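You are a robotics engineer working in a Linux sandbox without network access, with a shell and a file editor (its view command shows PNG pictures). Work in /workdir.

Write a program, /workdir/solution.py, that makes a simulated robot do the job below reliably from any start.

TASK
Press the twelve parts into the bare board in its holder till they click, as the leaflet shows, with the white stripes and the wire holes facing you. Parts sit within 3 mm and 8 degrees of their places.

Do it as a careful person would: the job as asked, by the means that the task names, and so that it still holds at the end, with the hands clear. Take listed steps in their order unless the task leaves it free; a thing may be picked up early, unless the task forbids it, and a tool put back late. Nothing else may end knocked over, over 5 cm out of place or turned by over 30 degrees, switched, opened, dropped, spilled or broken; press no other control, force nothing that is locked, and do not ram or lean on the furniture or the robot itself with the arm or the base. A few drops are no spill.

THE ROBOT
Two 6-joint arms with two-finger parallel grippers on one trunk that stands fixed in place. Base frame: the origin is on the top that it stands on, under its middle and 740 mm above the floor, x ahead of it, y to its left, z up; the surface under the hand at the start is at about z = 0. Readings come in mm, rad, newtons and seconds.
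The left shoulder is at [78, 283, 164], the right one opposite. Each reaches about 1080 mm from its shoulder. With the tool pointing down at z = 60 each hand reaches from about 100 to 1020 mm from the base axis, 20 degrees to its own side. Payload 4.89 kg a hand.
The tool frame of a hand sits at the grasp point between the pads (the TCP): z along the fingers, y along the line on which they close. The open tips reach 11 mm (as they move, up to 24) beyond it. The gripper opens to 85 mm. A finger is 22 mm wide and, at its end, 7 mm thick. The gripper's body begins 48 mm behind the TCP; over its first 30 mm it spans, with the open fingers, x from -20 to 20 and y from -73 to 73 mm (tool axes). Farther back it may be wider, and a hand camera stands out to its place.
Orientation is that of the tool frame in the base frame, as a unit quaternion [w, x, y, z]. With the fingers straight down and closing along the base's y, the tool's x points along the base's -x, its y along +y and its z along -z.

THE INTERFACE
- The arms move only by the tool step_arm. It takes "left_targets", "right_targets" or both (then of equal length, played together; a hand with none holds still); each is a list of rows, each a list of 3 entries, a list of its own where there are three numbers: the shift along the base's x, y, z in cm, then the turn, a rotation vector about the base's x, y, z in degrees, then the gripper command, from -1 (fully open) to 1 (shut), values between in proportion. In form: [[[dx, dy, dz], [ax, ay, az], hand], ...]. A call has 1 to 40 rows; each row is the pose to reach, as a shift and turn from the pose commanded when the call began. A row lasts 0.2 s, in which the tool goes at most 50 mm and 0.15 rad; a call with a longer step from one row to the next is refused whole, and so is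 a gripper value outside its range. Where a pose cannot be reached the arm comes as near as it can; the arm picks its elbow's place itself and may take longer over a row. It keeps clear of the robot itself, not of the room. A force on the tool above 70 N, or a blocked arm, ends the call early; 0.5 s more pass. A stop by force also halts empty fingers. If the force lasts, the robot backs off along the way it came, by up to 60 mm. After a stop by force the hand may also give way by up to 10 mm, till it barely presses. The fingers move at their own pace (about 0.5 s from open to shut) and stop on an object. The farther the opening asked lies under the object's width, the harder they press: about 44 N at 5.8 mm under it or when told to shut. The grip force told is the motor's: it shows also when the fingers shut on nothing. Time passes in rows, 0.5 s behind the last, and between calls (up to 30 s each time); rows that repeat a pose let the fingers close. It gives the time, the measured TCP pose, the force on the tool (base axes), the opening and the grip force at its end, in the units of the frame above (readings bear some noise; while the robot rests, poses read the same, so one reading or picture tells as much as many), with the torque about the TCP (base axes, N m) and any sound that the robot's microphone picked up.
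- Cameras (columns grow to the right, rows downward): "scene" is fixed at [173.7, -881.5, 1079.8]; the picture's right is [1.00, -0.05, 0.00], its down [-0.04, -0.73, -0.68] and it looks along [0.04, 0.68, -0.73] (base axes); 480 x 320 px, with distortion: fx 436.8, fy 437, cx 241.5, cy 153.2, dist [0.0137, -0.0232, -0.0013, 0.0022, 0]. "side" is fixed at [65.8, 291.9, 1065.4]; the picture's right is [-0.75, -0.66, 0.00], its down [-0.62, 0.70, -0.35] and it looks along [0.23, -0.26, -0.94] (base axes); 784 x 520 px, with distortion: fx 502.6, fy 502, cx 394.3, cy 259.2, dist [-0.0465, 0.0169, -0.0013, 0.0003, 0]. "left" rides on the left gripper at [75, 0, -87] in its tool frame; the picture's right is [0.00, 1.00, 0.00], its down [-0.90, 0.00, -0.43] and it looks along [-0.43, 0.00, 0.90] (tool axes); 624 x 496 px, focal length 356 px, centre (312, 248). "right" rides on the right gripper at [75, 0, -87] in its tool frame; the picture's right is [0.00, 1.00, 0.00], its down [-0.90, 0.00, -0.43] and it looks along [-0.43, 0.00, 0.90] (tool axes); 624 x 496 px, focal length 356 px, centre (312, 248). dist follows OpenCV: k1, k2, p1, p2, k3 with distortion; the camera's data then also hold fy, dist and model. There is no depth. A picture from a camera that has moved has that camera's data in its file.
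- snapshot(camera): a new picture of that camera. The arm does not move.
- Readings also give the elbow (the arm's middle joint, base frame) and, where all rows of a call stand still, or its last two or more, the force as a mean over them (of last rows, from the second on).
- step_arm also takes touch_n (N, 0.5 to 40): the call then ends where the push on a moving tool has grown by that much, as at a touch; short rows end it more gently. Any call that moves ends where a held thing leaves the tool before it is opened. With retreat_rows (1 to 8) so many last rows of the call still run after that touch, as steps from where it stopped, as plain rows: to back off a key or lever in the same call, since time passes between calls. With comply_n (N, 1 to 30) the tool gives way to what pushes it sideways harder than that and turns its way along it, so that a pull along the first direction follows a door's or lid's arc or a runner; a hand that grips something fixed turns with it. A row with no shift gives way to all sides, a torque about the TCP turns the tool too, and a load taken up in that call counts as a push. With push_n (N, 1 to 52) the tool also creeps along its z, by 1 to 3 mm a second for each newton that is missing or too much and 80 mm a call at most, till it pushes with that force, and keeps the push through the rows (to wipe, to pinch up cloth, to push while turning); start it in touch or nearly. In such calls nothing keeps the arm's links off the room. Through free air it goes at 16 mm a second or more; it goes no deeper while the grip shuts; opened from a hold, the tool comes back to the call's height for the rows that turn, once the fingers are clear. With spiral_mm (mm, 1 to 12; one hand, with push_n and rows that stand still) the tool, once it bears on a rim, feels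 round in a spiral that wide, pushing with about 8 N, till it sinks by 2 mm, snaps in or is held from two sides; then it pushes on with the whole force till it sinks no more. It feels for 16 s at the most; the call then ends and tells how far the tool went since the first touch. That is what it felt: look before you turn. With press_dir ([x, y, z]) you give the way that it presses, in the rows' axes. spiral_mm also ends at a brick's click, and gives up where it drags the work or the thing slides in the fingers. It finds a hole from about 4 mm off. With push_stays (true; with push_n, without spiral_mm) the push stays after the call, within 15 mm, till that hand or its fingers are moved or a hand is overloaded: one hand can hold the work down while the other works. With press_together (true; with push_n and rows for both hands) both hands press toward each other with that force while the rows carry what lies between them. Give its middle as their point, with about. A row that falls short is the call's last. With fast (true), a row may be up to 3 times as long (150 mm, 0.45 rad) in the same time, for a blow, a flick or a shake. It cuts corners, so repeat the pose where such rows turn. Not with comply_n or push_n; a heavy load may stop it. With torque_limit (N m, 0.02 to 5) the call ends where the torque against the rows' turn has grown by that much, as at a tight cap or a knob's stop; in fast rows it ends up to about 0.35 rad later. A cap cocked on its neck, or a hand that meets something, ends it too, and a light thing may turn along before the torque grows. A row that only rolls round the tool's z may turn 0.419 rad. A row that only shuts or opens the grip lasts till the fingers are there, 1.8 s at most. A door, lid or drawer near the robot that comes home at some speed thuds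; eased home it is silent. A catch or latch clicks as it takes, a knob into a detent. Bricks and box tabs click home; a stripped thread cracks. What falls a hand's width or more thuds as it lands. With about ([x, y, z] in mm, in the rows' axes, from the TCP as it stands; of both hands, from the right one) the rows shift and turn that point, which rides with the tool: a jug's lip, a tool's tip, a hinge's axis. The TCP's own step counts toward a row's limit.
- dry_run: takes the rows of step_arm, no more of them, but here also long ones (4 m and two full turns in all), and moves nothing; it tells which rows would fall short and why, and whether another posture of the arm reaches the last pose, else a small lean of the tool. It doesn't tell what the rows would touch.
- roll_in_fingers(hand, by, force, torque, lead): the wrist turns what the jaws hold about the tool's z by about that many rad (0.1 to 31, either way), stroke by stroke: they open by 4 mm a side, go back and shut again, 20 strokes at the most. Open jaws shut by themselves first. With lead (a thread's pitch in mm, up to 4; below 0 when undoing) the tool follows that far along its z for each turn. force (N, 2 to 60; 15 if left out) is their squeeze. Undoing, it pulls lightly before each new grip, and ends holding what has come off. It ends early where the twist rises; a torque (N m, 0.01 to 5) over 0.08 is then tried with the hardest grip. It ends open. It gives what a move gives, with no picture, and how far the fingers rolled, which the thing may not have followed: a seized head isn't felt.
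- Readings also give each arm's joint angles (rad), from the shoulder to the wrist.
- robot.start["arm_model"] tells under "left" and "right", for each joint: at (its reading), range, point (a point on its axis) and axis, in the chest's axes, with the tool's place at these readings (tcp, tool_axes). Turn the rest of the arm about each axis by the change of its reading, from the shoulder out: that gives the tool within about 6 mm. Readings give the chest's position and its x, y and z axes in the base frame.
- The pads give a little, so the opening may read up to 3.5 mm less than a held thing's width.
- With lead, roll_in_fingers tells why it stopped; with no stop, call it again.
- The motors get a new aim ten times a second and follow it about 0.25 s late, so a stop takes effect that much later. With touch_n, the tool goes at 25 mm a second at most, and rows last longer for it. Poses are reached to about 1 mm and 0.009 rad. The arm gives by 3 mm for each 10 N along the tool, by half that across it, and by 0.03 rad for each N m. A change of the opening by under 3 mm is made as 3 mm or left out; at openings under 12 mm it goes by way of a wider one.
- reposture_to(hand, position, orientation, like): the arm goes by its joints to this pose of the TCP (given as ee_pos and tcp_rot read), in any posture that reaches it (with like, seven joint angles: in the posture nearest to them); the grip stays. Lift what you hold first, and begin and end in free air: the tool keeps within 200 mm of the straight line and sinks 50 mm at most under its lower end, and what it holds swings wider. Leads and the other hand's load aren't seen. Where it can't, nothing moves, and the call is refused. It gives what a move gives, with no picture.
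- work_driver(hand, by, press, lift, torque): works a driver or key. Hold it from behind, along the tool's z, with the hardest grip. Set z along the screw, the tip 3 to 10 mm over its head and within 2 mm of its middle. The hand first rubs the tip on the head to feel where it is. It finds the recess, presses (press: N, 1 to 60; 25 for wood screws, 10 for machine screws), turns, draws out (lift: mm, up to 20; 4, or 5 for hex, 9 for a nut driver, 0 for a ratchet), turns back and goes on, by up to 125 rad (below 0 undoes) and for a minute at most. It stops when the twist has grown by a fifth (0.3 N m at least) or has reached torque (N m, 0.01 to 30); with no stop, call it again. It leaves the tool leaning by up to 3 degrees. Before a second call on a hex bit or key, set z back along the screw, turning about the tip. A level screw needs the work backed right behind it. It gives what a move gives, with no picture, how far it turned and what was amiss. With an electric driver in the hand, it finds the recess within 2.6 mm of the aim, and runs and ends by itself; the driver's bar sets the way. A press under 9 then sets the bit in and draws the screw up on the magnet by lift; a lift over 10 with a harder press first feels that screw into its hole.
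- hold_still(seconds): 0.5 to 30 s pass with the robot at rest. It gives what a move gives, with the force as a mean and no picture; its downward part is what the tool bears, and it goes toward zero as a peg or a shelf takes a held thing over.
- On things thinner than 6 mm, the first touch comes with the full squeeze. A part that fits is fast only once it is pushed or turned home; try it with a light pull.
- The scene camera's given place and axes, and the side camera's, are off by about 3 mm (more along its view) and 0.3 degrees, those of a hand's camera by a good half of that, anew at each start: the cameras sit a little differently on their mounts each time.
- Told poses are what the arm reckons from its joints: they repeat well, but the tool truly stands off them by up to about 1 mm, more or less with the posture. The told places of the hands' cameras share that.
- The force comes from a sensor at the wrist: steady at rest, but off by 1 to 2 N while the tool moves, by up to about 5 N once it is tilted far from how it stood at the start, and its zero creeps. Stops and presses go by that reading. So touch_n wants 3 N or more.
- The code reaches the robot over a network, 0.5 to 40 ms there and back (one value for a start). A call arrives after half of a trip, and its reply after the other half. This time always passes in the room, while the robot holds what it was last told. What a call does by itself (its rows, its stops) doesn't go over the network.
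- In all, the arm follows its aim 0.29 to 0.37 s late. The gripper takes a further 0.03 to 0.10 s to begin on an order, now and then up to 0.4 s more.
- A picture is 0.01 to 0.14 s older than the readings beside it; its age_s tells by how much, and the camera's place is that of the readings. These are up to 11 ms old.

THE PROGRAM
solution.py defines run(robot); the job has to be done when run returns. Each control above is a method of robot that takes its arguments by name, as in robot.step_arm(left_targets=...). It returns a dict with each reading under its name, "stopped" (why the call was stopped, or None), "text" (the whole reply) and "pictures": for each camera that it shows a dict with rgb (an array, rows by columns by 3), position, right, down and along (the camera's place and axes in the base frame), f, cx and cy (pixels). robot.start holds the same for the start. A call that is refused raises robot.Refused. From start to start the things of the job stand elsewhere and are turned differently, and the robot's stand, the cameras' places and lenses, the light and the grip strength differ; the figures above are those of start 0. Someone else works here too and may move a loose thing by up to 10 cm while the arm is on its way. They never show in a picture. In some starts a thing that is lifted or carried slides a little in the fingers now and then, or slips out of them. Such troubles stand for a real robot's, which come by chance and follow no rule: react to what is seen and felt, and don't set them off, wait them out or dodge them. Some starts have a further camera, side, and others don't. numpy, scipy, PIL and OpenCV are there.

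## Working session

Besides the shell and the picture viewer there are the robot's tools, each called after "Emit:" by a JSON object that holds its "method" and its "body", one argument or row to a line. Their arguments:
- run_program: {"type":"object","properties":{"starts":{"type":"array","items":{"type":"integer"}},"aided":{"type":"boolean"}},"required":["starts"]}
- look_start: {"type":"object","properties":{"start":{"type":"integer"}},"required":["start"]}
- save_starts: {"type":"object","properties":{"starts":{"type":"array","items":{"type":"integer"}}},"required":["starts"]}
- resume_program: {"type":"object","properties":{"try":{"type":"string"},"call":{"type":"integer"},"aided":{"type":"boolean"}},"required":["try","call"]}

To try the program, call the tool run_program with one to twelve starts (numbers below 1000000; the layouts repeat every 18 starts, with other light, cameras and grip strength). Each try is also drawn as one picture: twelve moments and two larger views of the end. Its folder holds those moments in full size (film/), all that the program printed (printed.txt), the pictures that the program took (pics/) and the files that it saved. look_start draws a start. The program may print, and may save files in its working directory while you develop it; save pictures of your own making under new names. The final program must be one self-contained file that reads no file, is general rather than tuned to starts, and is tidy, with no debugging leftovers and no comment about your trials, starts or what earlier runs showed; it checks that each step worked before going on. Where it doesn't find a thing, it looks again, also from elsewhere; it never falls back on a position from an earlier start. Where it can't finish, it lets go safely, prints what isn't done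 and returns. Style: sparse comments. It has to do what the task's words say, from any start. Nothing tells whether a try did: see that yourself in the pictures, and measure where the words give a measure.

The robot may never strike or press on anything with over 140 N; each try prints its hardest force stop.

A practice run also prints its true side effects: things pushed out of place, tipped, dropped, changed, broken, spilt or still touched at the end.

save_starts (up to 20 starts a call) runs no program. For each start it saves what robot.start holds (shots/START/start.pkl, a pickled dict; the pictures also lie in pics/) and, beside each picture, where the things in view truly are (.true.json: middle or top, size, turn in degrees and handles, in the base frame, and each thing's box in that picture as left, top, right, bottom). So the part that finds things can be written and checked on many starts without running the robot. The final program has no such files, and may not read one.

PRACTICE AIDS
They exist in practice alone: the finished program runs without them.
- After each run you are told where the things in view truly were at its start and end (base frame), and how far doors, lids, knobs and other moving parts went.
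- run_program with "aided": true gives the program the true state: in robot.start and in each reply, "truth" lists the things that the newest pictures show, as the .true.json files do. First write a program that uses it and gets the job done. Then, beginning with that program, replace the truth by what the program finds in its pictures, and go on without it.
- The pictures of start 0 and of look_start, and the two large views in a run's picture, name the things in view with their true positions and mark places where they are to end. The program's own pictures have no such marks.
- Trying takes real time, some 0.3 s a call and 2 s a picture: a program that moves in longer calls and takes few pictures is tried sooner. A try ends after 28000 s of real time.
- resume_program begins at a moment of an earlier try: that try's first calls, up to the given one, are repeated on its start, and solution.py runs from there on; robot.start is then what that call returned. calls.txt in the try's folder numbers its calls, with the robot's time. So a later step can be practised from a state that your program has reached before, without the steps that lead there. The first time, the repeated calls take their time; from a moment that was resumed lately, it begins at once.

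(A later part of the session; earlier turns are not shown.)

```bash
cd /workdir && cat src/c_view.py
```

```text
# ---------------------------------------------------------------- pictures


class View:
    """A picture from a hand's camera."""

    def __init__(self, picture, arm, holding):
        self.rgb, self.focal, self.arm = picture['rgb'], picture['f'], arm
        self.centre = np.array([picture['cx'], picture['cy']])
        axes = Rotation.from_matrix(np.array([picture['right'], picture['down'], picture['along']]).T)
        self.told = pose(picture['position'], axes)
        self.tool, self.opening, self.holding, self.spread = arm.pose, arm.opening, holding, {}

    @property
    def camera(self):
        return self.told @ self.arm.mount

    def project(self, X, camera=None):
        c = apply(inv(self.camera if camera is None else camera), X)
        return c[..., :2] / np.maximum(c[..., 2:], 1e-3) * self.focal + self.centre

    def plan(self, T, half_x, half_y, step):
        """The picture as it would lie in the plane of T, and that plane's coordinates."""
        U, V = np.meshgrid(span(half_x, step), span(half_y, step))
        q = self.project(apply(T, np.stack([U, V, 0 * U], -1))).astype(np.float32)
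        return cv2.remap(self.rgb, q[..., 0], q[..., 1], cv2.INTER_CUBIC).astype(np.float32), U, V

    @cached_property
    def clear(self):
        """Where the picture shows something other than the gripper."""
        clear = np.zeros(self.rgb.shape[:2], np.float32)
        clear[2:-2, 2:-2] = 1
        y, z = self.opening / 2, tip(self.opening)
        pad = block(11.5, (y, y + 8), (z - 38, z + 0.5))
        link = np.vstack([block(13, (y + 2, y + 22), (z - 46, z - 36)), block(19, (y / 2 + 12, y / 4 + 62), (-76, -68))])
        for solid in (pad, link, pad * [1, -1, 1], link * [1, -1, 1], block(28, 45, (-75, -62))):
            cv2.fillConvexPoly(clear, cv2.convexHull(np.int32(self.project(apply(self.tool, solid)))), 0)
        return np.maximum(clear, cv2.erode(clear * 0 + self.holding, None, borderValue=0))

    @cached_property
    def levels(self):
        return np.log(cv2.GaussianBlur(self.rgb / self.arm.white + 0.1, (0, 0), 0.8) / 1.1)

    @cached_property
    def paints(self):
        """How well each pixel matches each paint; the maps lie one below the other."""
        r, g, b = self.levels.transpose(2, 0, 1)
        marks = (r + g + b) / 3, np.hypot(r - g, b - g), np.degrees(np.arctan2(b - g, r - g))
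        maps = []
        for limits in PAINTS.values():
            off = [np.maximum(low - mark, mark - high) / margin
                   for mark, low, high, margin in zip(marks, limits[::2], limits[1::2], (0.4, 0.18, 15))]
            maps.append(np.uint8(255 * np.clip(1 - np.max(off, 0), 0, 1) * self.clear))
        return np.vstack(maps)

    @cached_property
    def glints(self):
        """Positive near fine, light detail, negative elsewhere."""
        detail = cv2.dilate(cv2.morphologyEx(self.levels.mean(2), cv2.MORPH_TOPHAT, np.ones((9, 9))), np.ones((5, 5)))
        return np.clip(detail / 0.3 - 0.7, -0.4, 0.6) * self.clear

    def edges(self, blur):
        """The direction of the edges as a doubled angle, spread over `blur` pixels."""
        if blur not in self.spread:
            if blur:
                field = cv2.GaussianBlur(self.edges(0)[..., :2], (0, 0), blur) * np.float32(np.hypot(1, blur / 1.1))
                field /= np.maximum(np.hypot(field[..., :1], field[..., 1:]), 1)
            else:
                dx, dy = (cv2.Scharr(self.levels, -1, k, 1 - k, scale=1 / 32) for k in (1, 0))
                xx, yy, xy = (dx * dx).mean(2), (dy * dy).mean(2), (dx * dy).mean(2)
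                field = np.dstack([yy - xx, -2 * xy]) / (cv2.dilate(xx + yy, np.ones((5, 5))) + 0.03 ** 2)[..., None]
            self.spread[blur] = np.dstack([field * self.clear[..., None], self.clear])
        return self.spread[blur]

    def rate(self, sight, poses, tolerance):
        """For each pose of a shape: agreement of edges, paint and glints, and how much of the first two is in view."""
        lens = np.c_[np.eye(3, 2) * self.focal, np.r_[self.centre, 1], np.zeros(3)] @ inv(self.camera)
        u, v, depth = (np.float32(lens @ poses).reshape(-1, 4) @ sight.points).reshape(len(poses), 3, -1).transpose(1, 0, 2)
        depth = np.maximum(depth, 20)
        u, v, n, height = u / depth, v / depth, len(sight.length), len(self.rgb)
        du, dv = u[:, n:2 * n] - u[:, :n], v[:, n:2 * n] - v[:, :n]
        blur = tolerance * self.focal / np.median(depth[:, 0])
        field = cv2.remap(self.edges(0 if blur < 1 else 2 ** round(np.log2(min(blur, 8)))), u[:, :n], v[:, :n], cv2.INTER_LINEAR)
        edge = (field[..., 0] * (du * du - dv * dv) + field[..., 1] * 2 * du * dv) / (du * du + dv * dv + 1e-6)
        m = 2 * n + len(sight.area)
        glint = cv2.remap(self.glints, u[:, m:], v[:, m:], cv2.INTER_LINEAR) if len(sight.glint) else u[:, m:]
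        u, v = u[:, 2 * n:m], np.clip(v[:, 2 * n:m], 0, height - 1)
        paint = cv2.remap(self.paints, u, v + sight.paint * height, cv2.INTER_LINEAR)
        return np.array([edge @ sight.length, paint @ sight.area / 255, glint @ sight.glint, field[..., 2] @ sight.length,
                         cv2.remap(self.clear, u, v, cv2.INTER_LINEAR) @ sight.area])


# ---------------------------------------------------------------- finding things


def likeness(sums):
    seen = sums[[3, 4, 3]]
    return np.array([0.7, 0.3, 0.45]) @ (sums[:3] / np.maximum(seen, 0.3 + 0.7 * seen))


def scan(shape, views, poses, tolerance):
    """How well the views agree with each of many poses."""
    sums = np.zeros((5, len(poses)))
    middles = apply(poses, shape.middle[None])[:, 0]
    for view in views:
        near = np.flatnonzero((abs(view.project(middles) / view.centre - 1) < 1.1 + shape.radius / 200).all(1))
        eye = np.einsum('pij,pi->pj', poses[near, :3, :3], view.camera[:3, 3] - middles[near])
        cells = np.round(unit(eye) * 4).astype(int)
        code = cells @ [1, 10, 100]
        for first in np.unique(code, return_index=True)[1]:
            same = near[code == code[first]]
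            for i in np.array_split(same, len(same) // 2000 + 1):
                sums[:, i] += view.rate(shape.rough_sight(tuple(cells[first])), poses[i], tolerance)
    return likeness(sums)


def judge(shape, views, poses, tolerance=0.0):
    """Like scan, but exact, for poses near the first."""
    return likeness(sum(view.rate(shape.sight(apply(inv(poses[0]), view.camera[:3, 3])), poses, tolerance) for view in views))


def refine(shape, views, start, doubt, rounds=10):
    """The best pose near `start` and its score. The rows of `doubt` are likely errors, as twists of the shape."""
    random = np.random.default_rng(0)
    mean, spread = np.zeros(len(doubt)), np.eye(len(doubt))
    reach = doubt * np.repeat([1, 0.6 * shape.radius], 3)

    def moved(steps):
        return start @ pose(shape.middle) @ twist(steps @ doubt) @ pose(-shape.middle)

    for _ in range(rounds):
        steps = mean + np.vstack([0 * mean, random.normal(size=(50 * len(mean), len(mean))) @ spread])
        score = judge(shape, views, moved(steps), 0.6 * norm(spread @ reach) / np.sqrt(len(mean))) - 0.003 * (steps ** 2).sum(1)
        best = steps[np.argsort(-score)[:6 * len(mean)]]
        spread = np.linalg.cholesky(0.75 * np.cov(best.T) + 0.2 * spread.T @ spread).T
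        mean = best.mean(0)
    return judge(shape, views, moved(mean[None]))[0], moved(mean)


def level(shift, degrees):
    """The doubt about a thing that stands upright."""
    return np.diag([shift, shift, 0, 0, 0, np.radians(degrees)])[[0, 1, 5]]


def loose(shift, degrees):
    return np.diag(np.repeat([shift, np.radians(degrees)], 3))


def search(shape, views, poses, doubt, tries, per_place=8):
    """The best matches round the given poses, as (score, pose), best first."""
    step, tried = norm(doubt[0]), np.zeros(len(poses))
    score, found = scan(shape, views, poses, 0.8 * step), []
    while len(found) < tries and score.max() > -1:
        T = poses[score.argmax()]
        found.append(refine(shape, views, T, doubt))
        off = norm(apply(poses, shape.middle[None])[:, 0] - apply(T, shape.middle), axis=1)
        tried += off < 4 * step
        score[(tried >= per_place) | (off < 4 * step) & ((poses[:, :3, :3] * T[:3, :3]).sum((1, 2)) > 2.5)] = -1
    return sorted(found, key=lambda match: -match[0])


def contrasts(pairs, views, poses):
    """For each pose and pair of points: how much lighter the first one looks, and how well both are seen."""
    X, normals = apply(poses, pairs[:, :3]), pairs[:, 3:] @ poses[:, :3, :3].transpose(0, 2, 1)
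    contrast, weight = [], []
    for view in views:
        u, v = np.float32(view.project(X)).transpose(2, 0, 1)
        ray = view.camera[:3, 3] - X
        seen = np.maximum((unit(ray) * normals).sum(2) - 0.15, 0) * cv2.remap(view.clear, u, v, cv2.INTER_LINEAR)
        contrast.append(np.subtract(*np.split(cv2.remap(view.levels, u, v, cv2.INTER_CUBIC).mean(2), 2, 1)))
        weight.append(np.minimum(*np.split(seen * 250 / norm(ray, axis=2), 2, 1)))
    return np.hstack(contrast), np.hstack(weight) * 2 / len(pairs)


def facing(kind, views, T):
    """T turned to where the views show the stripe or the wire holes, and how plainly they do."""
    turns = np.arange(0, 360, 6 if kind.rounded else 180)
    poses = T @ np.array([turn('z', a) for a in turns])
    contrast, weight = contrasts(kind.front, views, poses)
    vote = (weight * (np.clip(contrast / 0.35, -0.5, 1) - 0.45)).sum(1)
    best = vote.argmax()
    return poses[best], vote[best] - vote[abs((turns - turns[best] + 180) % 360 - 180) > 45].max()


def settle(kind, views, start, doubt, play=8):
    """Like refine; a round part is also turned, by the edges of its stripe and the cross on its top."""
    if not kind.rounded:
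        return refine(kind, views, start, doubt)
    fits = []
    for spin in span(play, 8):
        poses = refine(kind, views, start @ turn('z', spin), doubt)[1] @ headings(-16, 17, 1)
        contrast, weight = contrasts(kind.lines, views, poses)
        lines = np.tanh(contrast / 0.3) @ weight.mean(0) - 0.0002 * span(16, 1) ** 2
        T = poses[lines.argmax()]
        score = judge(kind, views, T[None])[0]
        fits.append((score + 0.4 * lines.max() - 0.0005 * abs(spin), score, T))
    return max(fits, key=lambda fit: fit[0])[1:]


def find_in_hand(kind, view, T, height_known):
    """The pose of a held part that may have slid from T, or None.

    One picture tells little along its line of sight; there the part is put where a slide makes it likeliest.
    """
    normal, ray = view.tool[:3, 1], unit(apply(T, kind.middle) - view.camera[:3, 3])
    moves = lattice(sorted(span(8, 2), key=abs), [0] if height_known else np.arange(0, 19, 2))
    slid = spread_over(moves[:, :1] * unit(np.cross(normal, UP)) - moves[:, 1:] * UP, T[None])
    start = slid[(judge(kind, [view], slid, 1.0) - abs(moves) @ [0.008, 0.003]).argmax()]
    r, y, z = np.array([ray, normal, UP]) @ T[:3, :3]
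    doubt = np.c_[[3 * r, np.cross(r, y), 0.5 * y, 0 * y, 0 * y], [0 * y, 0 * y, 0 * y, 0.01 * z, 0.08 * y]]
    score, found = settle(kind, [view], start, doubt[:4 + height_known], 32)
    weight = np.array([4, 4, 0.7] if height_known else [1.2, 1.2, 5]) ** -2.0
    moved = apply(found, kind.middle) - apply(T, kind.middle)
    return shifted(found, -ray * (weight * ray @ moved) / (weight @ ray ** 2 + 0.08)) if score > 0.6 * kind.plain else None


def headings(*degrees):
    return np.array([turn('z', a) for a in np.arange(*degrees)])


def spread_over(places, turns):
    """Each of the poses `turns`, shifted to each of the places."""
    return shifted(np.repeat([turns], len(places), 0), places[:, None]).reshape(-1, 4, 4)


def find_trays(views):
    places, trays = lattice(np.arange(60, 520, 9), span(720, 9), [0]), []
    for _ in range(2):
        score, T = search(TRAY, views, spread_over(places, headings(0, 180, 6)), level(7, 3), 3)[0]
        if score > 0.45:
            trays.append(T)
            places = places[norm(places - T[:3, 3], axis=1) > 150]
    return trays


def find_leaflet(views, board):
    places = apply(board, lattice(span(330, 9), np.arange(190, 400, 9), [-BOARD_Z]))
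    score, T = search(LEAFLET, views, spread_over(places, turn('z', heading(board)) @ headings(-32, 33, 4)), level(8, 2), 4)[0]
    return T if score > 0.33 else None


@cache
def rests(kind):
    """The poses of a part on a flat top: on its pins, leaning either way, on its head and on its sides."""
    turns = [*(turn('x', a) for a in (0, 21, -21, 180)), *(turn('x', 90) @ headings(0, 360, 30 if kind.rounded else 90))]
    turns = np.array(turns) @ pose(-kind.middle)
    return shifted(turns, -apply(turns, kind.corners)[:, :, 2:].min(1) * UP)


def find_lying(kind, views, places):
    """Poses, likeliest first, in which a part may be resting at one of these places."""
    turns = rests(kind)[np.r_[:4, 4:len(rests(kind)):1 + kind.rounded]]
    poses = spread_over(places, (headings(0, 360, 20)[:, None] @ turns).reshape(-1, 4, 4))
    return [T for score, T in search(kind, views, poses, loose(3, 9), 20, 3) if score > 0.95 * kind.plain]


def find_any_way_up(kind, views, middle):
    """The score and the pose of a part whose middle is known roughly."""
    turns = pose(np.zeros((2500, 3)), Rotation.random(2500, random_state=0)) @ pose(-kind.middle)
    poses = spread_over(middle + lattice(span(8, 4), span(8, 4), span(10, 5)), turns)
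    best = search(kind, views, poses, loose(2.5, 8), 8)[0][1]
    ends = [turn('x', a) @ turn('y', b) for a, b in ((0, 0), (180, 0), (90, 0), (-90, 0), (0, 90), (0, -90))]
    flips = (np.array(ends[:2 if kind.rounded else 6])[:, None] @ headings(0, 360, 15 if kind.rounded else 90)).reshape(-1, 4, 4)
    body = pose((0, 0, kind.size[2] / 2))
    flips = best @ body @ flips @ inv(body)
    flips = flips[np.argsort([-judge(kind, views, T[None], 1.0)[0] for T in flips])[:8]]
    best = max((refine(kind, views, T, loose(1.2, 3)) for T in flips), key=lambda match: match[0])[1]
    return settle(kind, views, best, loose(0.8, 2))


# ---------------------------------------------------------------- the board


def ring_score(view, T, half_x, half_y, step):
    """How much each place in the plane of T looks like a plated hole."""
    image, U, V = view.plan(T, half_x + 2.8, half_y + 2.8, step)
    r = np.hypot(*np.meshgrid(span(2.8, step), span(2.8, step)))
    ring = cv2.GaussianBlur(np.select([r < 1.3, r < 2.2], [0, 1], 0.3).astype(np.float32), (0, 0), 0.34 / step)
    n = len(ring) // 2
    return cv2.matchTemplate(image @ np.float32([0.5, 0.2, 0.3]), ring, cv2.TM_CCOEFF_NORMED), U[n:-n, n:-n], V[n:-n, n:-n]


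def find_holes(view, board, reach):
    holes, pixels = [], []
    for hole in HOLES:
        T = board @ pose(hole)
        m, U, V = ring_score(view, T, reach, reach, 0.2)
        j, i = np.unravel_index(m.argmax(), m.shape)
        if m[j, i] > 0.8 and 0 < i < m.shape[1] - 1 and 0 < j < m.shape[0] - 1:
            du = 0.1 * (m[j, i - 1] - m[j, i + 1]) / (m[j, i - 1] - 2 * m[j, i] + m[j, i + 1])
            dv = 0.1 * (m[j - 1, i] - m[j + 1, i]) / (m[j - 1, i] - 2 * m[j, i] + m[j + 1, i])
            holes.append(hole)
            pixels.append(view.project(apply(T, [U[j, i] + du, V[j, i] + dv, 0])))
    return np.reshape(holes, (-1, 3)), np.reshape(pixels, (-1, 2))


def green_patch(views):
    """The middle of the largest green area at the board's height."""
    green = 0
    for view in views:
        image, U, V = view.plan(flat(300, 0, BOARD_Z), 300, 600, 2.0)
        r, g, b = image.transpose(2, 0, 1)
        green = green | ((g > 1.25 * r + 5) & (g > 1.15 * b + 5)).astype(np.uint8)
    green = cv2.morphologyEx(green, cv2.MORPH_CLOSE, np.ones((5, 5)))
    cover = cv2.blur(green.astype(np.float32), (75, 115), borderType=cv2.BORDER_CONSTANT)
    best = cover > cover.max() - 0.02
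    return np.array([300 + U[best].mean(), V[best].mean(), BOARD_Z]) if cover.max() > 0.25 else None


def match_board(view, near):
    """The board's pose from the pattern of its holes, or None."""
    m, U, V = ring_score(view, pose(near), 170, 200, 0.4)
    peak = (m > 0.75) & (m >= cv2.dilate(m, np.ones((9, 9))))
    rings = np.c_[U[peak], V[peak]] + near[:2]
    best, board = 11, None
    for yaw in range(0, 360 if len(rings) else 0):
        votes = (rings[:, None] - apply(turn('z', yaw), HOLES)[:, :2]).reshape(-1, 2)
        count = cKDTree(votes).query_ball_point(votes, 2.5, return_length=True)
        if count.max() > best:
            best = count.max()
            board = flat(*votes[norm(votes - votes[count.argmax()], axis=1) < 2.5].mean(0), BOARD_Z, yaw)
    return board


def calibrate(views, boards):
    """The board's pose and the error of the camera's mount, from views of one hand turned different ways."""
    seen = [find_holes(view, board, 2.5) for view, board in zip(views, boards)]
    scale = np.array([1, 1, 1, 1 / 300, 1 / 300, 1 / 300])

    def misfit(x):
        board = boards[0] @ flat(x[0], x[1], 0, x[2] / 2)
        terms = [x[3:6] / 2, x[6:9] / 1.5, x[9:] / 0.15]
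        for view, (holes, pixels), own in zip(views, seen, x[9:].reshape(-1, 6)):
            terms.append((view.project(apply(board, holes), view.told @ twist((x[3:9] + own) * scale)) - pixels).ravel() / 0.15)
        return np.concatenate(terms)

    x = least_squares(misfit, np.zeros(9 + 6 * len(views)), loss='soft_l1').x
    return boards[0] @ flat(x[0], x[1], 0, x[2] / 2), twist(x[3:9] * scale)
```

```bash
cd /workdir && cat src/d_arm.py src/e_bench.py
```

```text
# ---------------------------------------------------------------- the arms

DOWN = turn('y', 180)
CAMERA = np.array([75.0, 0.0, -87.0])
CAMERA_LEAN = 25.4
UPPER_ARM, FOREARM, OFFSET, WRIST, TOOL, SHOULDER_Z = 425.0, 392.0, 134.0, 100.0, 242.0, 164.0
# The hand and the camera pole as the robot's own collision check treats them.
HULL = np.array([[0, 0, -5, 20], [0, 0, -90, 50], [78, 0, -101, 17], [0, 51, -31, 21], [0, -51, -31, 21]], float)
POLE = np.array([[41 - 0.28 * z, 0, z, 24] for z in range(40, 900, 30)])


def tip(opening):
    """How far the finger tips reach beyond the TCP."""
    return np.sqrt(57.15 ** 2 - (opening / 2 - 4.9) ** 2) - 32.3


def gripper_balls(opening):
    """The gripper as balls (x, y, z, radius) in the tool frame."""
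    y, z = opening / 2, tip(opening)
    finger = np.vstack([
        np.c_[lattice([-7, 0, 7], [y + 3.5], z - np.array([3.5, 9, 15, 22, 30])), np.full(15, 4.2)],
        np.c_[lattice([-4, 4], [y + 9.5], z - np.array([10.5, 17, 24, 32])), np.full(8, 4.7)],
        [[0, y + 7, z - 45, 14], [0, y + 25, z - 53, 12], [0, y / 2 + 43, z / 2 - 58, 13],
         [0, y / 4 + 52, -82, 14], [0, y / 2 + 10, -52, 20]]])
    body = [[0, 0, -68, 24], [0, 0, -100, 39], [0, 0, -135, 42], [80, 12, -97, 21], [80, -12, -97, 21], [55, 0, -118, 20]]
    return np.vstack([finger, finger * [1, -1, 1, 1], body])


def aiming(point, distance, yaw, pitch, high):
    """The tool pose whose camera sees a point toward `yaw`, `pitch` degrees off the vertical, `high` above the middle."""
    lean = CAMERA_LEAN - high
    R = (turn('z', yaw) @ turn('y', lean - pitch) @ DOWN)[:3, :3]
    along = R @ [-np.sin(np.radians(lean)), 0, np.cos(np.radians(lean))]
    return pose(point - distance * along - R @ CAMERA, R)


def ball_gap(A, B):
    a, b = A[..., :3], np.swapaxes(B[..., :3], -1, -2)
    d = np.sqrt(abs(np.einsum('...ij,...ij->...i', a, a)[..., None] + (b * b).sum(-2, keepdims=True) - 2 * a @ b))
    return (d - A[..., 3:] - B[..., None, :, 3]).min((-1, -2))


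class Arm:
    """One arm with its gripper and camera. The left one is reckoned as the right one's mirror image."""

    def __init__(self, robot, side):
        self.robot, self.side = robot, side
        self.mirror = np.diag([1.0, -1.0 if side == 'left' else 1.0, 1.0, 1.0])
        self.base = np.array([*robot.start['arm_model'][side]['point'][0][:2], 0.0])
        self.rest = pose(self.base + [330, 0, 340]) @ DOWN
        self.mount, self.board = np.eye(4), None
        self.asked, self.clicked, self.pixels, self.refused = 85.0, False, [], []
        self.read(robot.start)

    def read(self, reply):
        w, x, y, z = reply[self.side + '_tcp_rot']
        self.pose = pose(reply[self.side + '_ee_pos'], Rotation.from_quat([x, y, z, w]))
        self.opening = reply[self.side + '_opening']

    def posture(self, T):
        """Swing of the base, the wrist's reach, the TCP's height and the three wrist angles."""
        T = self.mirror @ shifted(T, -self.base) @ self.mirror
        W = T[..., :3, 3] - TOOL * T[..., :3, 2]
        reach = np.sqrt(np.maximum(W[..., 0] ** 2 + W[..., 1] ** 2 - OFFSET ** 2, 1.0))
        swing = np.arctan2(W[..., 1], W[..., 0]) - np.arctan2(OFFSET, reach)
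        wrist = Rotation.from_rotvec(-swing[..., None] * UP) * Rotation.from_matrix((T @ DOWN)[..., :3, :3])
        return np.concatenate([np.stack([swing, reach, T[..., 2, 3]], -1), wrist.as_euler('YXZ')], -1)

    def poses(self, S):
        swing = Rotation.from_rotvec(S[:, :1] * UP)
        T = np.tile(np.eye(4), (len(S), 1, 1))
        T[:, :3, :3] = (swing * Rotation.from_euler('YXZ', S[:, 3:])).as_matrix() @ DOWN[:3, :3]
        T[:, :3, 3] = swing.apply(np.c_[S[:, 1], np.full(len(S), OFFSET), S[:, 2]]) + TOOL * T[:, :3, 2]
        T[:, 2, 3] = S[:, 2]
        return shifted(self.mirror @ T @ self.mirror, self.base)

    def links(self, T):
        """For poses T: the room left in the joints (mm, roughly), and balls for the inner and outer links."""
        S = self.posture(T)
        ahead = np.c_[np.cos(S[:, 0]), np.sin(S[:, 0]) * self.mirror[1, 1], 0 * S[:, 0]]
        inward = np.c_[-np.sin(S[:, 0]), np.cos(S[:, 0]) * self.mirror[1, 1], 0 * S[:, 0]]
        tool = T[:, :3, 2]
        W = T[:, :3, 3] - TOOL * tool
        axis = ahead * np.cos(S[:, 3:4]) - UP * np.sin(S[:, 3:4])
        C = W - WRIST * axis - OFFSET * inward
        shoulder = self.base + SHOULDER_Z * UP + 0 * C
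        u, v = ((C - shoulder) * ahead).sum(1), C[:, 2] - SHOULDER_Z
        d = np.hypot(u, v)
        lift = np.arctan2(u, v) - np.arccos(np.clip((UPPER_ARM ** 2 + d ** 2 - FOREARM ** 2) / (2 * UPPER_ARM * d), -1, 1))
        elbow = shoulder + UPPER_ARM * (ahead * np.sin(lift)[:, None] + UP * np.cos(lift)[:, None])
        room = np.min([d - 163, 800 - d, (S[:, 1] - 110), (3.0 - abs(S[:, 5])) * 200, (1.2 - abs(S[:, 4])) * 200,
                       (1.5 - abs(S[:, 3])) * 200, (2.2 - abs(S[:, 0])) * 200, (lift + 1.1) * 200], 0)

        def rod(a, b, radius, n):
            return [np.c_[a + (b - a) * t, np.full(len(T), radius)] for t in np.linspace(0, 1, n)]

        inner = (rod(shoulder - 140 * UP, shoulder + 10 * UP, 97, 4) + rod(shoulder + 70 * inward, shoulder + 145 * inward, 87, 3)
                 + rod(shoulder + 137 * inward, elbow + 137 * inward, 72, 10))
        middle = rod(elbow, elbow + 140 * inward, 62, 3) + rod(elbow, C, 44, 9)
        outer = (rod(C - 10 * inward, C + OFFSET * inward, 43, 4) + rod(C + OFFSET * inward - 12 * axis, W, 43, 3)[:2]
                 + rod(W - 12 * tool, W + 130 * tool, 40, 5))
        return room, np.stack(inner, 1), np.stack(middle, 1), np.stack(outer, 1)

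    def rows(self, path, opening):
        grip = float(np.clip(1 - opening / 42.5, -1, 1))
        rows, last = [], np.zeros(3)
        for T in path:
            v = Rotation.from_matrix(T[:3, :3] @ self.pose[:3, :3].T).as_rotvec(degrees=True)
            last = min(v, v - 360 * unit(v), key=lambda way: norm(way - last))
            rows.append([((T[:3, 3] - self.pose[:3, 3]) / 10).tolist(), last.tolist(), grip])
        return rows

    def sweep(self, A, B, reach=None, step=35.0):
        """Poses from A to B that swing round the arm's base, if so asked with the wrist at `reach` from it."""
        S = self.posture(np.array([A, A, B, B]))
        S[1:3, 1] = reach or S[1:3, 1]

        def at(t):
            return self.poses(np.stack([np.interp(t, range(4), joint) for joint in S.T], 1))

        t = np.linspace(0, 3, 151)
        fine = at(t)
        R = Rotation.from_matrix(fine[:, :3, :3])
        way = np.maximum(norm(np.diff(fine[:, :3, 3], axis=0), axis=1), 260 * (R[1:] * R[:-1].inv()).magnitude())
        way = np.r_[0, np.cumsum(way + 1e-9)]
        return list(at(np.interp(np.linspace(0, way[-1], int(way[-1] / step) + 2)[1:], way, t)))

    def can_follow(self, path, opening):
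        try:
            return 'fall short' not in self.robot.dry_run(**{self.side + '_targets': self.rows(path, opening)})['text']
        except self.robot.Refused:
            return False

    def shuns(self, T):
        """Which of the poses T are like one that a dry run has refused."""
        return sum((norm(T[..., :3, 3] - R[:3, 3], axis=-1) < 15) & ((T[..., :3, :3] * R[:3, :3]).sum((-1, -2)) > 2.98)
                   for R in self.refused) > 0

    def step(self, rows, **options):
        try:
            reply = self.robot.step_arm(**{self.side + '_targets': rows}, **options)
        except self.robot.Refused as refusal:
            raise Trouble(f'the {self.side} arm refused a move: {refusal}') from None
        self.read(reply)
        self.clicked |= 'snap' in reply['text']
        return reply

    def follow(self, path, opening=None, check=False, **options):
        """Move along a path and settle. Raises Trouble where the move is cut short."""
        self.asked = self.asked if opening is None else opening
        path = list(path) + [path[-1]] * 2
        for part in np.array_split(np.array(path), -(-len(path) // 30)):
            if check and not self.can_follow(part, self.asked):
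                raise Trouble(f'the {self.side} arm cannot go that way')
            reply = self.step(self.rows(part, self.asked), **options)
            if reply['stopped']:
                raise Trouble(f"the {self.side} hand {reply['stopped']}")
        if norm(self.pose[:3, 3] - path[-1][:3, 3]) > 4 or angle(self.pose, path[-1]) > 2.5:
            raise Trouble(f'the {self.side} hand did not reach its pose')

    def feel(self, goal, force, step):
        """Move straight toward a pose until something pushes back; tells whether something did."""
        stopped = self.step(self.rows(line(self.pose, goal, step) + [goal] * 2, self.asked), touch_n=force)['stopped']
        if stopped and 'left the tool' in stopped:
            raise Trouble(f'the {self.side} hand {stopped}')
        return bool(stopped)

    def push_down(self, force, rows, **options):
        return self.step(self.rows([self.pose] * rows, 0), push_n=force, press_dir=[0, 0, -1], **options)['stopped'] or ''

    def grip(self, opening):
        self.asked = opening
        self.step(self.rows([self.pose] * 3, opening))

    def look(self, holding=False):
        view = View(self.robot.snapshot(camera=self.side)['pictures'][self.side], self, holding)
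        if len(self.pixels) < 3:
            self.pixels.append(view.rgb[:300:4, ::4].reshape(-1, 3))
            pixels = np.float32(np.vstack(self.pixels))
            order = np.argsort(pixels.sum(1))
            self.white = np.median(pixels[order[len(order) * 45 // 100:len(order) * 75 // 100]], 0)
        return view


def line(A, B, step=20.0):
    v = Rotation.from_matrix(B[:3, :3] @ A[:3, :3].T).as_rotvec()
    d = B[:3, 3] - A[:3, 3]
    n = int(max(norm(d) / step, norm(v) / 0.1)) + 1
    return [pose(A[:3, 3] + d * t, Rotation.from_rotvec(v * t).as_matrix() @ A[:3, :3]) for t in np.arange(1, n + 1) / n]



# ---------------------------------------------------------------- planning

SLACK, TIGHT = 11.0, 6.0
HOVER = 17.0
AWKWARD = 45.0
BACK = pose((0, 0, -36))
Box = namedtuple('Box', 'pose half corner', defaults=[0.0])
Plan = namedtuple('Plan', 'cost arm grasp width slack goal')
# A tray's floor, its rim and the six rests on which the parts stand.
TRAY_PIECES = [((0, 0, 0), (105, 75, 3), 0),
               *(((x, 0, 0), (2, 75, 9), 0) for x in (-103, 103)), *(((0, y, 0), (105, 2, 9), 0) for y in (-73, 73)),
               *(((x, y, 0), (15, 15, RAIL_Z), 8) for x in (-68, 0, 68) for y in (-38, 38))]


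def box_gap(balls, boxes, top=0.0):
    """The least distance of each set of balls from the boxes and the bench top, where that is under 60."""
    X, radius = balls[..., :3].reshape(-1, 3), balls[..., 3].ravel()
    gap = X[:, 2] - radius - top
    for T, half, corner in boxes:
        near = np.flatnonzero(X[:, 2] - radius < T[2, 3] + abs(T[2, :3]) @ half + 60)
        near = near[abs(X[near, 1] - T[1, 3]) - radius[near] < abs(T[1, :3]) @ half + 60]
        q = T[:3, :3].T @ (X[near] - T[:3, 3]).T
        x, y, z = abs(q[0]) - half[0] + corner, abs(q[1]) - half[1] + corner, abs(q[2]) - half[2]
        side = np.sqrt(np.maximum(x, 0) ** 2 + np.maximum(y, 0) ** 2) + np.minimum(np.maximum(x, y), 0) - corner
        d = np.sqrt(np.maximum(side, 0) ** 2 + np.maximum(z, 0) ** 2) + np.minimum(np.maximum(side, z), 0)
        gap[near] = np.minimum(gap[near], d - radius[near])
    return gap.reshape(balls.shape[:-1]).min(-1)


def placed(T, balls):
    X = apply(T, balls[:, :3])
    return np.concatenate([X, np.broadcast_to(balls[:, 3:], X.shape[:-1] + (1,))], -1)


@cache
def grasps(kind, cramped):
    """Tool poses in the part's frame, the widths that they grip, and how poorly they hold.

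    Where room is scarce, grips off the middle and from end to end are added.
    """
    across, back = lattice(span(10, 1), np.arange(0.5, 37)).T
    w, d, h = kind.size
    sections = [(turn('z', yaw), *kind.grips[yaw % 180 == 0], 0) for yaw in range(0, 360, 15 if kind.rounded else 90)]
    sections += [(pose((0, 0, (h - PIN) / 2)) @ turn('x', a) @ turn('z', b), h + PIN, w / 2, -d / 2, d / 2, 12)
                 for a in (90, -90) for b in (0, 180) if cramped]
    found = []
    for frame, width, half, low, high, endwise in sections:
        heights = np.unique(np.maximum([high - 8, high - 14, high - 22], (low + high) / 2 - 2))
        heights = [0] if endwise else np.linspace(low - 1, high + 1, 7) if cramped else heights
        sides = span(4, 4) if endwise else span(half + 2, 5) if cramped else [0]
        ways = lattice(sides, span(3 * cramped, 3), heights, span(90 if endwise else 150, 10), [-2, 2, 6, 10][bool(endwise):])
        T = pose(ways[:, :3], Rotation.from_euler('y', ways[:, 3:4], degrees=True)) @ DOWN @ pose(ways[:, 4:] * UP)
        u, _, z = apply(T, np.c_[across, 0 * across, -back]).transpose(2, 0, 1)
        on = (abs(u) <= half) & (z >= low) & (z <= high)
        hold = np.minimum(on.sum(1) / min(2 * half + 1, 14), 20)
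        weak = (20 - hold) ** 2 / 20 + 0.7 * abs((u * on).sum(1)) / np.maximum(on.sum(1), 1) + abs(ways[:, 1]) + endwise
        found.append((frame @ T[hold >= 8] @ pose((0, 0, -tip(width))), np.full((hold >= 8).sum(), width), weak[hold >= 8]))
    return tuple(np.concatenate(column) for column in zip(*found))


class Part:
    """A part is loose, held (by `arm`, whose pose in the part's frame is `grasp`), seated or lost."""

    def __init__(self, name, T):
        self.name, self.kind, self.pose, self.state = name, KINDS[name], T, 'loose'
        self.arm = self.grasp = self.width = None

    @property
    def middle(self):
        return apply(self.pose, self.kind.middle)

    def is_held(self):
        return self.state == 'held' and abs(self.arm.opening - self.width) < 3 + PIN

    def box(self):
        half = (self.kind.size + [0, 0, PIN]) / 2
        return Box(self.pose @ pose((0, 0, half[2] - PIN)), half, half[0] * self.kind.rounded)

    def balls(self):
        half = self.kind.size / 2 - 4
        return np.c_[lattice([-half[0], half[0]], [-half[1], half[1]], [0, half[2] + 2, 2 * half[2] + 4]), np.full(12, 4.5)]


class Bench:
    """What stands where, and how the arms get round it."""

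    def __init__(self, arms):
        self.arms, self.parts, self.trays, self.rails = arms, [], [], []
        self.board = self.leaflet = None

    def boxes(self, but=None, fine=False):
        room = flat(210, -180, BOARD_Z, -90) if self.board is None else self.board
        boxes = [Box(pose((-10, 0, 40)), (95, 45, 42)), Box(turn('y', -15) @ pose((0, 0, 600)), (30, 25, 600)),
                 Box(room @ pose((0, 505, 500)), (1500, 100, 600)), Box(room @ pose((-870, 0, 500)), (100, 1500, 600))]
        if self.leaflet is None:
            boxes.append(Box(pose((600, 0, 135)), (170, 700, 135)))
        else:
            boxes.append(Box(self.leaflet @ pose((0, -96, 0)) @ turn('x', -27) @ pose((0, 45, 148)), (220, 55, 155)))
        if self.board is not None:
            boxes += [Box(self.board @ pose((0, 0, -15)), (136, 96, 15)), Box(self.board @ pose((0, 0, -27)), (152, 98, 3))]
            boxes += [Box(self.board @ pose((x, 0, 0)), (10, 45, 4)) for x in (-119, 119)]
        tray = TRAY_PIECES if fine else [((0, 0, 0), (105, 75, RAIL_Z), 0)]
        boxes += [Box(T @ pose(place), half, corner) for T in self.trays for place, half, corner in tray]
        return boxes + self.part_boxes(but)

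    def part_boxes(self, but=None):
        return [part.box() for part in self.parts if part is not but and part.state in ('loose', 'seated')]

    def on_board(self, places):
        return (abs(apply(inv(self.board), places)[..., :2]) < (136, 96)).all(-1)

    def surface(self, places):
        """These places at the height of the bench, the board or the seated part that is there."""
        z = np.where(self.on_board(places), BOARD_Z, 1.0)
        for part in self.parts:
            if part.state == 'seated':
                z[(abs(apply(inv(part.pose), places)[:, :2]) < part.kind.size[:2] / 2).all(1)] += part.kind.size[2]
        return np.c_[places[:, :2], z]

    def unoccupied(self, places, but=None):
        return places[box_gap(np.c_[places, np.zeros(len(places))][:, None], self.part_boxes(but), -100) > 2]

    def bears(self, part):
        """Whether a part in this pose would rest on something without sinking into it."""
        corners = placed(part.pose, np.pad(part.kind.corners, [(0, 0), (0, 1)]))
        gap = box_gap(corners, [Box(self.board @ pose((0, 0, -15)), (125, 85, 15)), *self.part_boxes(part)])
        return -8 < gap < 15 and len(self.unoccupied(part.middle[None], part)) > 0

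    def note_rails(self, part):
        """Remember where a part with one row of pins stands on a tray's rails."""
        if len(part.kind.pins) == 2 and tilt(part.pose) < 0.1 and abs(part.pose[2, 3] - RAIL_Z) < 0.1:
            self.rails = [T for T in self.rails if norm(T[:3, 3] - part.pose[:3, 3]) > 15] + [part.pose]

    def arm_room(self, arm, T, parked=False):
        """How far the arm keeps from its joints' limits, itself, the other arm and the things around."""
        room, inner, middle, outer = arm.links(T)
        moving = np.concatenate([outer, placed(T, HULL)], 1)
        other = self.arms[arm is self.arms[0]]
        at = (other.rest if parked else other.pose)[None]
        fixed, *free = other.links(at)[1:]
        there = np.concatenate([POLE[None], fixed, np.concatenate([*free, placed(at, HULL)], 1) + [0, 0, 0, 25]], 1)
        return np.min([room, ball_gap(inner, moving) - 3, ball_gap(np.concatenate([middle, moving], 1), there) - 6,
                       box_gap(np.concatenate([middle, outer], 1), self.boxes()) - 22], 0)

    def hand_room(self, T, widths, slack, boxes):
        """How far the fingers, shut and open, keep from things at poses T and on the way up from there."""
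        room = np.zeros(len(T))
        for width in np.unique(widths):
            at = T[widths == width]
            balls = placed(at, gripper_balls(width + slack))
            room[widths == width] = np.min([box_gap(placed(at, gripper_balls(width)[:15] * [1, s, 1, 1]), boxes) for s in (1, -1)] +
                                           [box_gap(balls + [0, 0, up, 0], boxes) for up in (0, 12, 30)], 0)
        return room

    def strain(self, T, widths, boxes, cramped=False):
        """For each arm and each tool pose: how awkward it is to grip or let go there; infinite where it can't be done."""
        costs = np.full((2, len(T)), np.inf)
        lean, roll = 180 - tilt(T), abs(T[:, 2, 1])
        ok = np.flatnonzero((lean < 63) & (roll < 0.45))
        room = self.hand_room(T[ok], widths[ok], TIGHT if cramped else SLACK, boxes)
        cost = (lean[ok] / 16) ** 2 + 2.5 * np.maximum(4 - room, 0) ** 2 + 30 * roll[ok]
        free = room > (-1.2 if cramped else 0.8)
        ok, cost = ok[free], cost[free]
        for k, arm in enumerate(self.arms if len(ok) else []):
            room = np.min([self.arm_room(arm, S, True) for S in (T[ok], T[ok] @ BACK, shifted(T[ok], 60 * UP))], 0)
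            far = np.maximum(arm.posture(T[ok])[:, 1] - 550, 0)
            awkward = cost + (np.maximum(30 - room, 0) / 14) ** 2 + (far / 90) ** 2
            costs[k, ok] = np.where((room < -10) | arm.shuns(T[ok]), np.inf, awkward)
        return costs

    def plans(self, part, start, goals, limit=6, cramped=False):
        """The best ways to take a part from `start` to one of the poses `goals`."""
        G, widths, weak = grasps(part.kind, cramped)
        boxes = self.boxes(part, cramped)
        goals = [goal for goal in goals if box_gap(placed(goal, part.balls()), self.part_boxes(but=part), -100) > 1]
        taking = self.strain(start @ G, widths, boxes, cramped) + weak
        keep = np.argsort(taking.min(0))[:min(np.isfinite(taking).any(0).sum(), 3000)]
        G, widths, taking = G[keep], widths[keep], taking[:, keep]
        found = []
        for goal in goals if len(G) else []:
            cost = taking + self.strain(goal @ G, widths, boxes)
            for k, arm in enumerate(self.arms):
                way = abs(arm.posture(goal @ G) - arm.posture(start @ G))
                cost[k] += np.maximum(way[:, 3:].max(1), 2 * way[:, 0])
                for _ in range(limit):
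                    i = cost[k].argmin()
                    if np.isfinite(cost[k, i]):
                        found.append(Plan(cost[k, i], arm, G[i], widths[i], TIGHT if cramped else SLACK, goal))
                        cost[k, abs(G[:, :3, :3] - G[i, :3, :3]).max((1, 2)) < 0.01] = np.inf
        return sorted(found, key=lambda plan: plan.cost)

    def least_cost(self, part, start, goals):
        return min((plan.cost for plan in self.plans(part, start, goals, 1)), default=np.inf)

    def free_spots(self, part):
        """A few bare places on the bench, at a handy distance from the arms and near the part."""
        spots = lattice(np.arange(180, 520, 40), self.board[1, 3] + span(600, 40), [10], [18])
        spots = spots[box_gap(spots[:, None], self.boxes(but=part), -100) > 55, :3] * [1, 1, 0]
        cost = np.min([abs(norm(spots - arm.base, axis=1) - 400) for arm in self.arms], 0) + norm(spots - part.middle, axis=1) / 4
        found = []
        while len(found) < 3 and np.isfinite(cost).any():
            found.append(spots[cost.argmin()])
            cost[norm(spots - found[-1], axis=1) < 150] = np.inf
        return np.reshape(found, (-1, 3))

    def detours(self, part, goals):
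        """Ways to put a part down where it can be gripped better, upright if possible."""
        spots, onward = self.free_spots(part), {}

        def cost_from(T, ends):
            if T.tobytes() not in onward:
                onward[T.tobytes()] = np.inf if alike(T, part.pose, 12, 15) else self.least_cost(part, T, ends)
            return onward[T.tobytes()]

        def ranked(places, ends, limit, cramped):
            plans = [plan for plan in self.plans(part, part.pose, places, limit, cramped) if cost_from(plan.goal, ends) < 60]
            return sorted(plans, key=lambda plan: plan.cost + cost_from(plan.goal, ends))

        if len(part.kind.pins) == 2:
            stands = [T @ half for T in self.rails for half in headings(0, 360, 180)]
        else:
            stands = spread_over(spots, headings(0, 180, 45) @ rests(part.kind)[0])
        stands = [T for T in stands if cost_from(T, goals) < AWKWARD - 10]
        sides = rests(part.kind)[4:]
        sides = sides[np.argsort(-sides[:, 2, :3] @ part.pose[2, :3])[:3 if abs(part.pose[2, 2]) < 0.7 else 4]]
        sides = (headings(0, 360, 45)[:, None] @ sides).reshape(-1, 4, 4)
        for cramped in (False, True):
            yield from ranked(stands, goals, 6, cramped)
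            for spot in spots:
                yield from ranked(spread_over(spot[None], sides), stands or goals, 2, cramped)

    def route(self, arm, start, goal, opening, load=None, give=0):
        """A free path up from `start`, across, and down to `goal`; `load` is a part in the hand, `give` narrows the margins."""
        balls = gripper_balls(opening)
        if load is not None:
            balls = np.vstack([balls, placed(inv(load.grasp), load.balls())])
        boxes = self.boxes(but=load)
        ends = np.array([start, goal])
        lowest = placed(ends, balls)[..., 2] - balls[:, 3]
        free = min(10 - give, box_gap(placed(ends, balls), boxes).min() - 0.5)
        room = self.arm_room(arm, ends)
        tight = min(0, room[0], max(room[1], -10)) - 5 - give
        clearance = (15 if load else 11) - give
        for floor in (45, 65, 92, 130, 200, 290):
            a, b = (shifted(T, UP * max(floor - z.min(), 0)) for T, z in zip(ends, lowest))
            upright = np.array(line(start, a, 8) + line(b, goal, 8))
            if box_gap(placed(upright, balls), boxes).min() < free or self.arm_room(arm, upright).min() < tight:
                continue
            for reach in (None, 340, 270):
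                across = np.array([a, *arm.sweep(a, b, reach, 12)])
                if box_gap(placed(across, balls), boxes).min() > clearance and self.arm_room(arm, across).min() > tight:
                    return line(start, a) + [a] * 2 + arm.sweep(a, b, reach) + [b] * 2 + line(b, goal)
        return None
```

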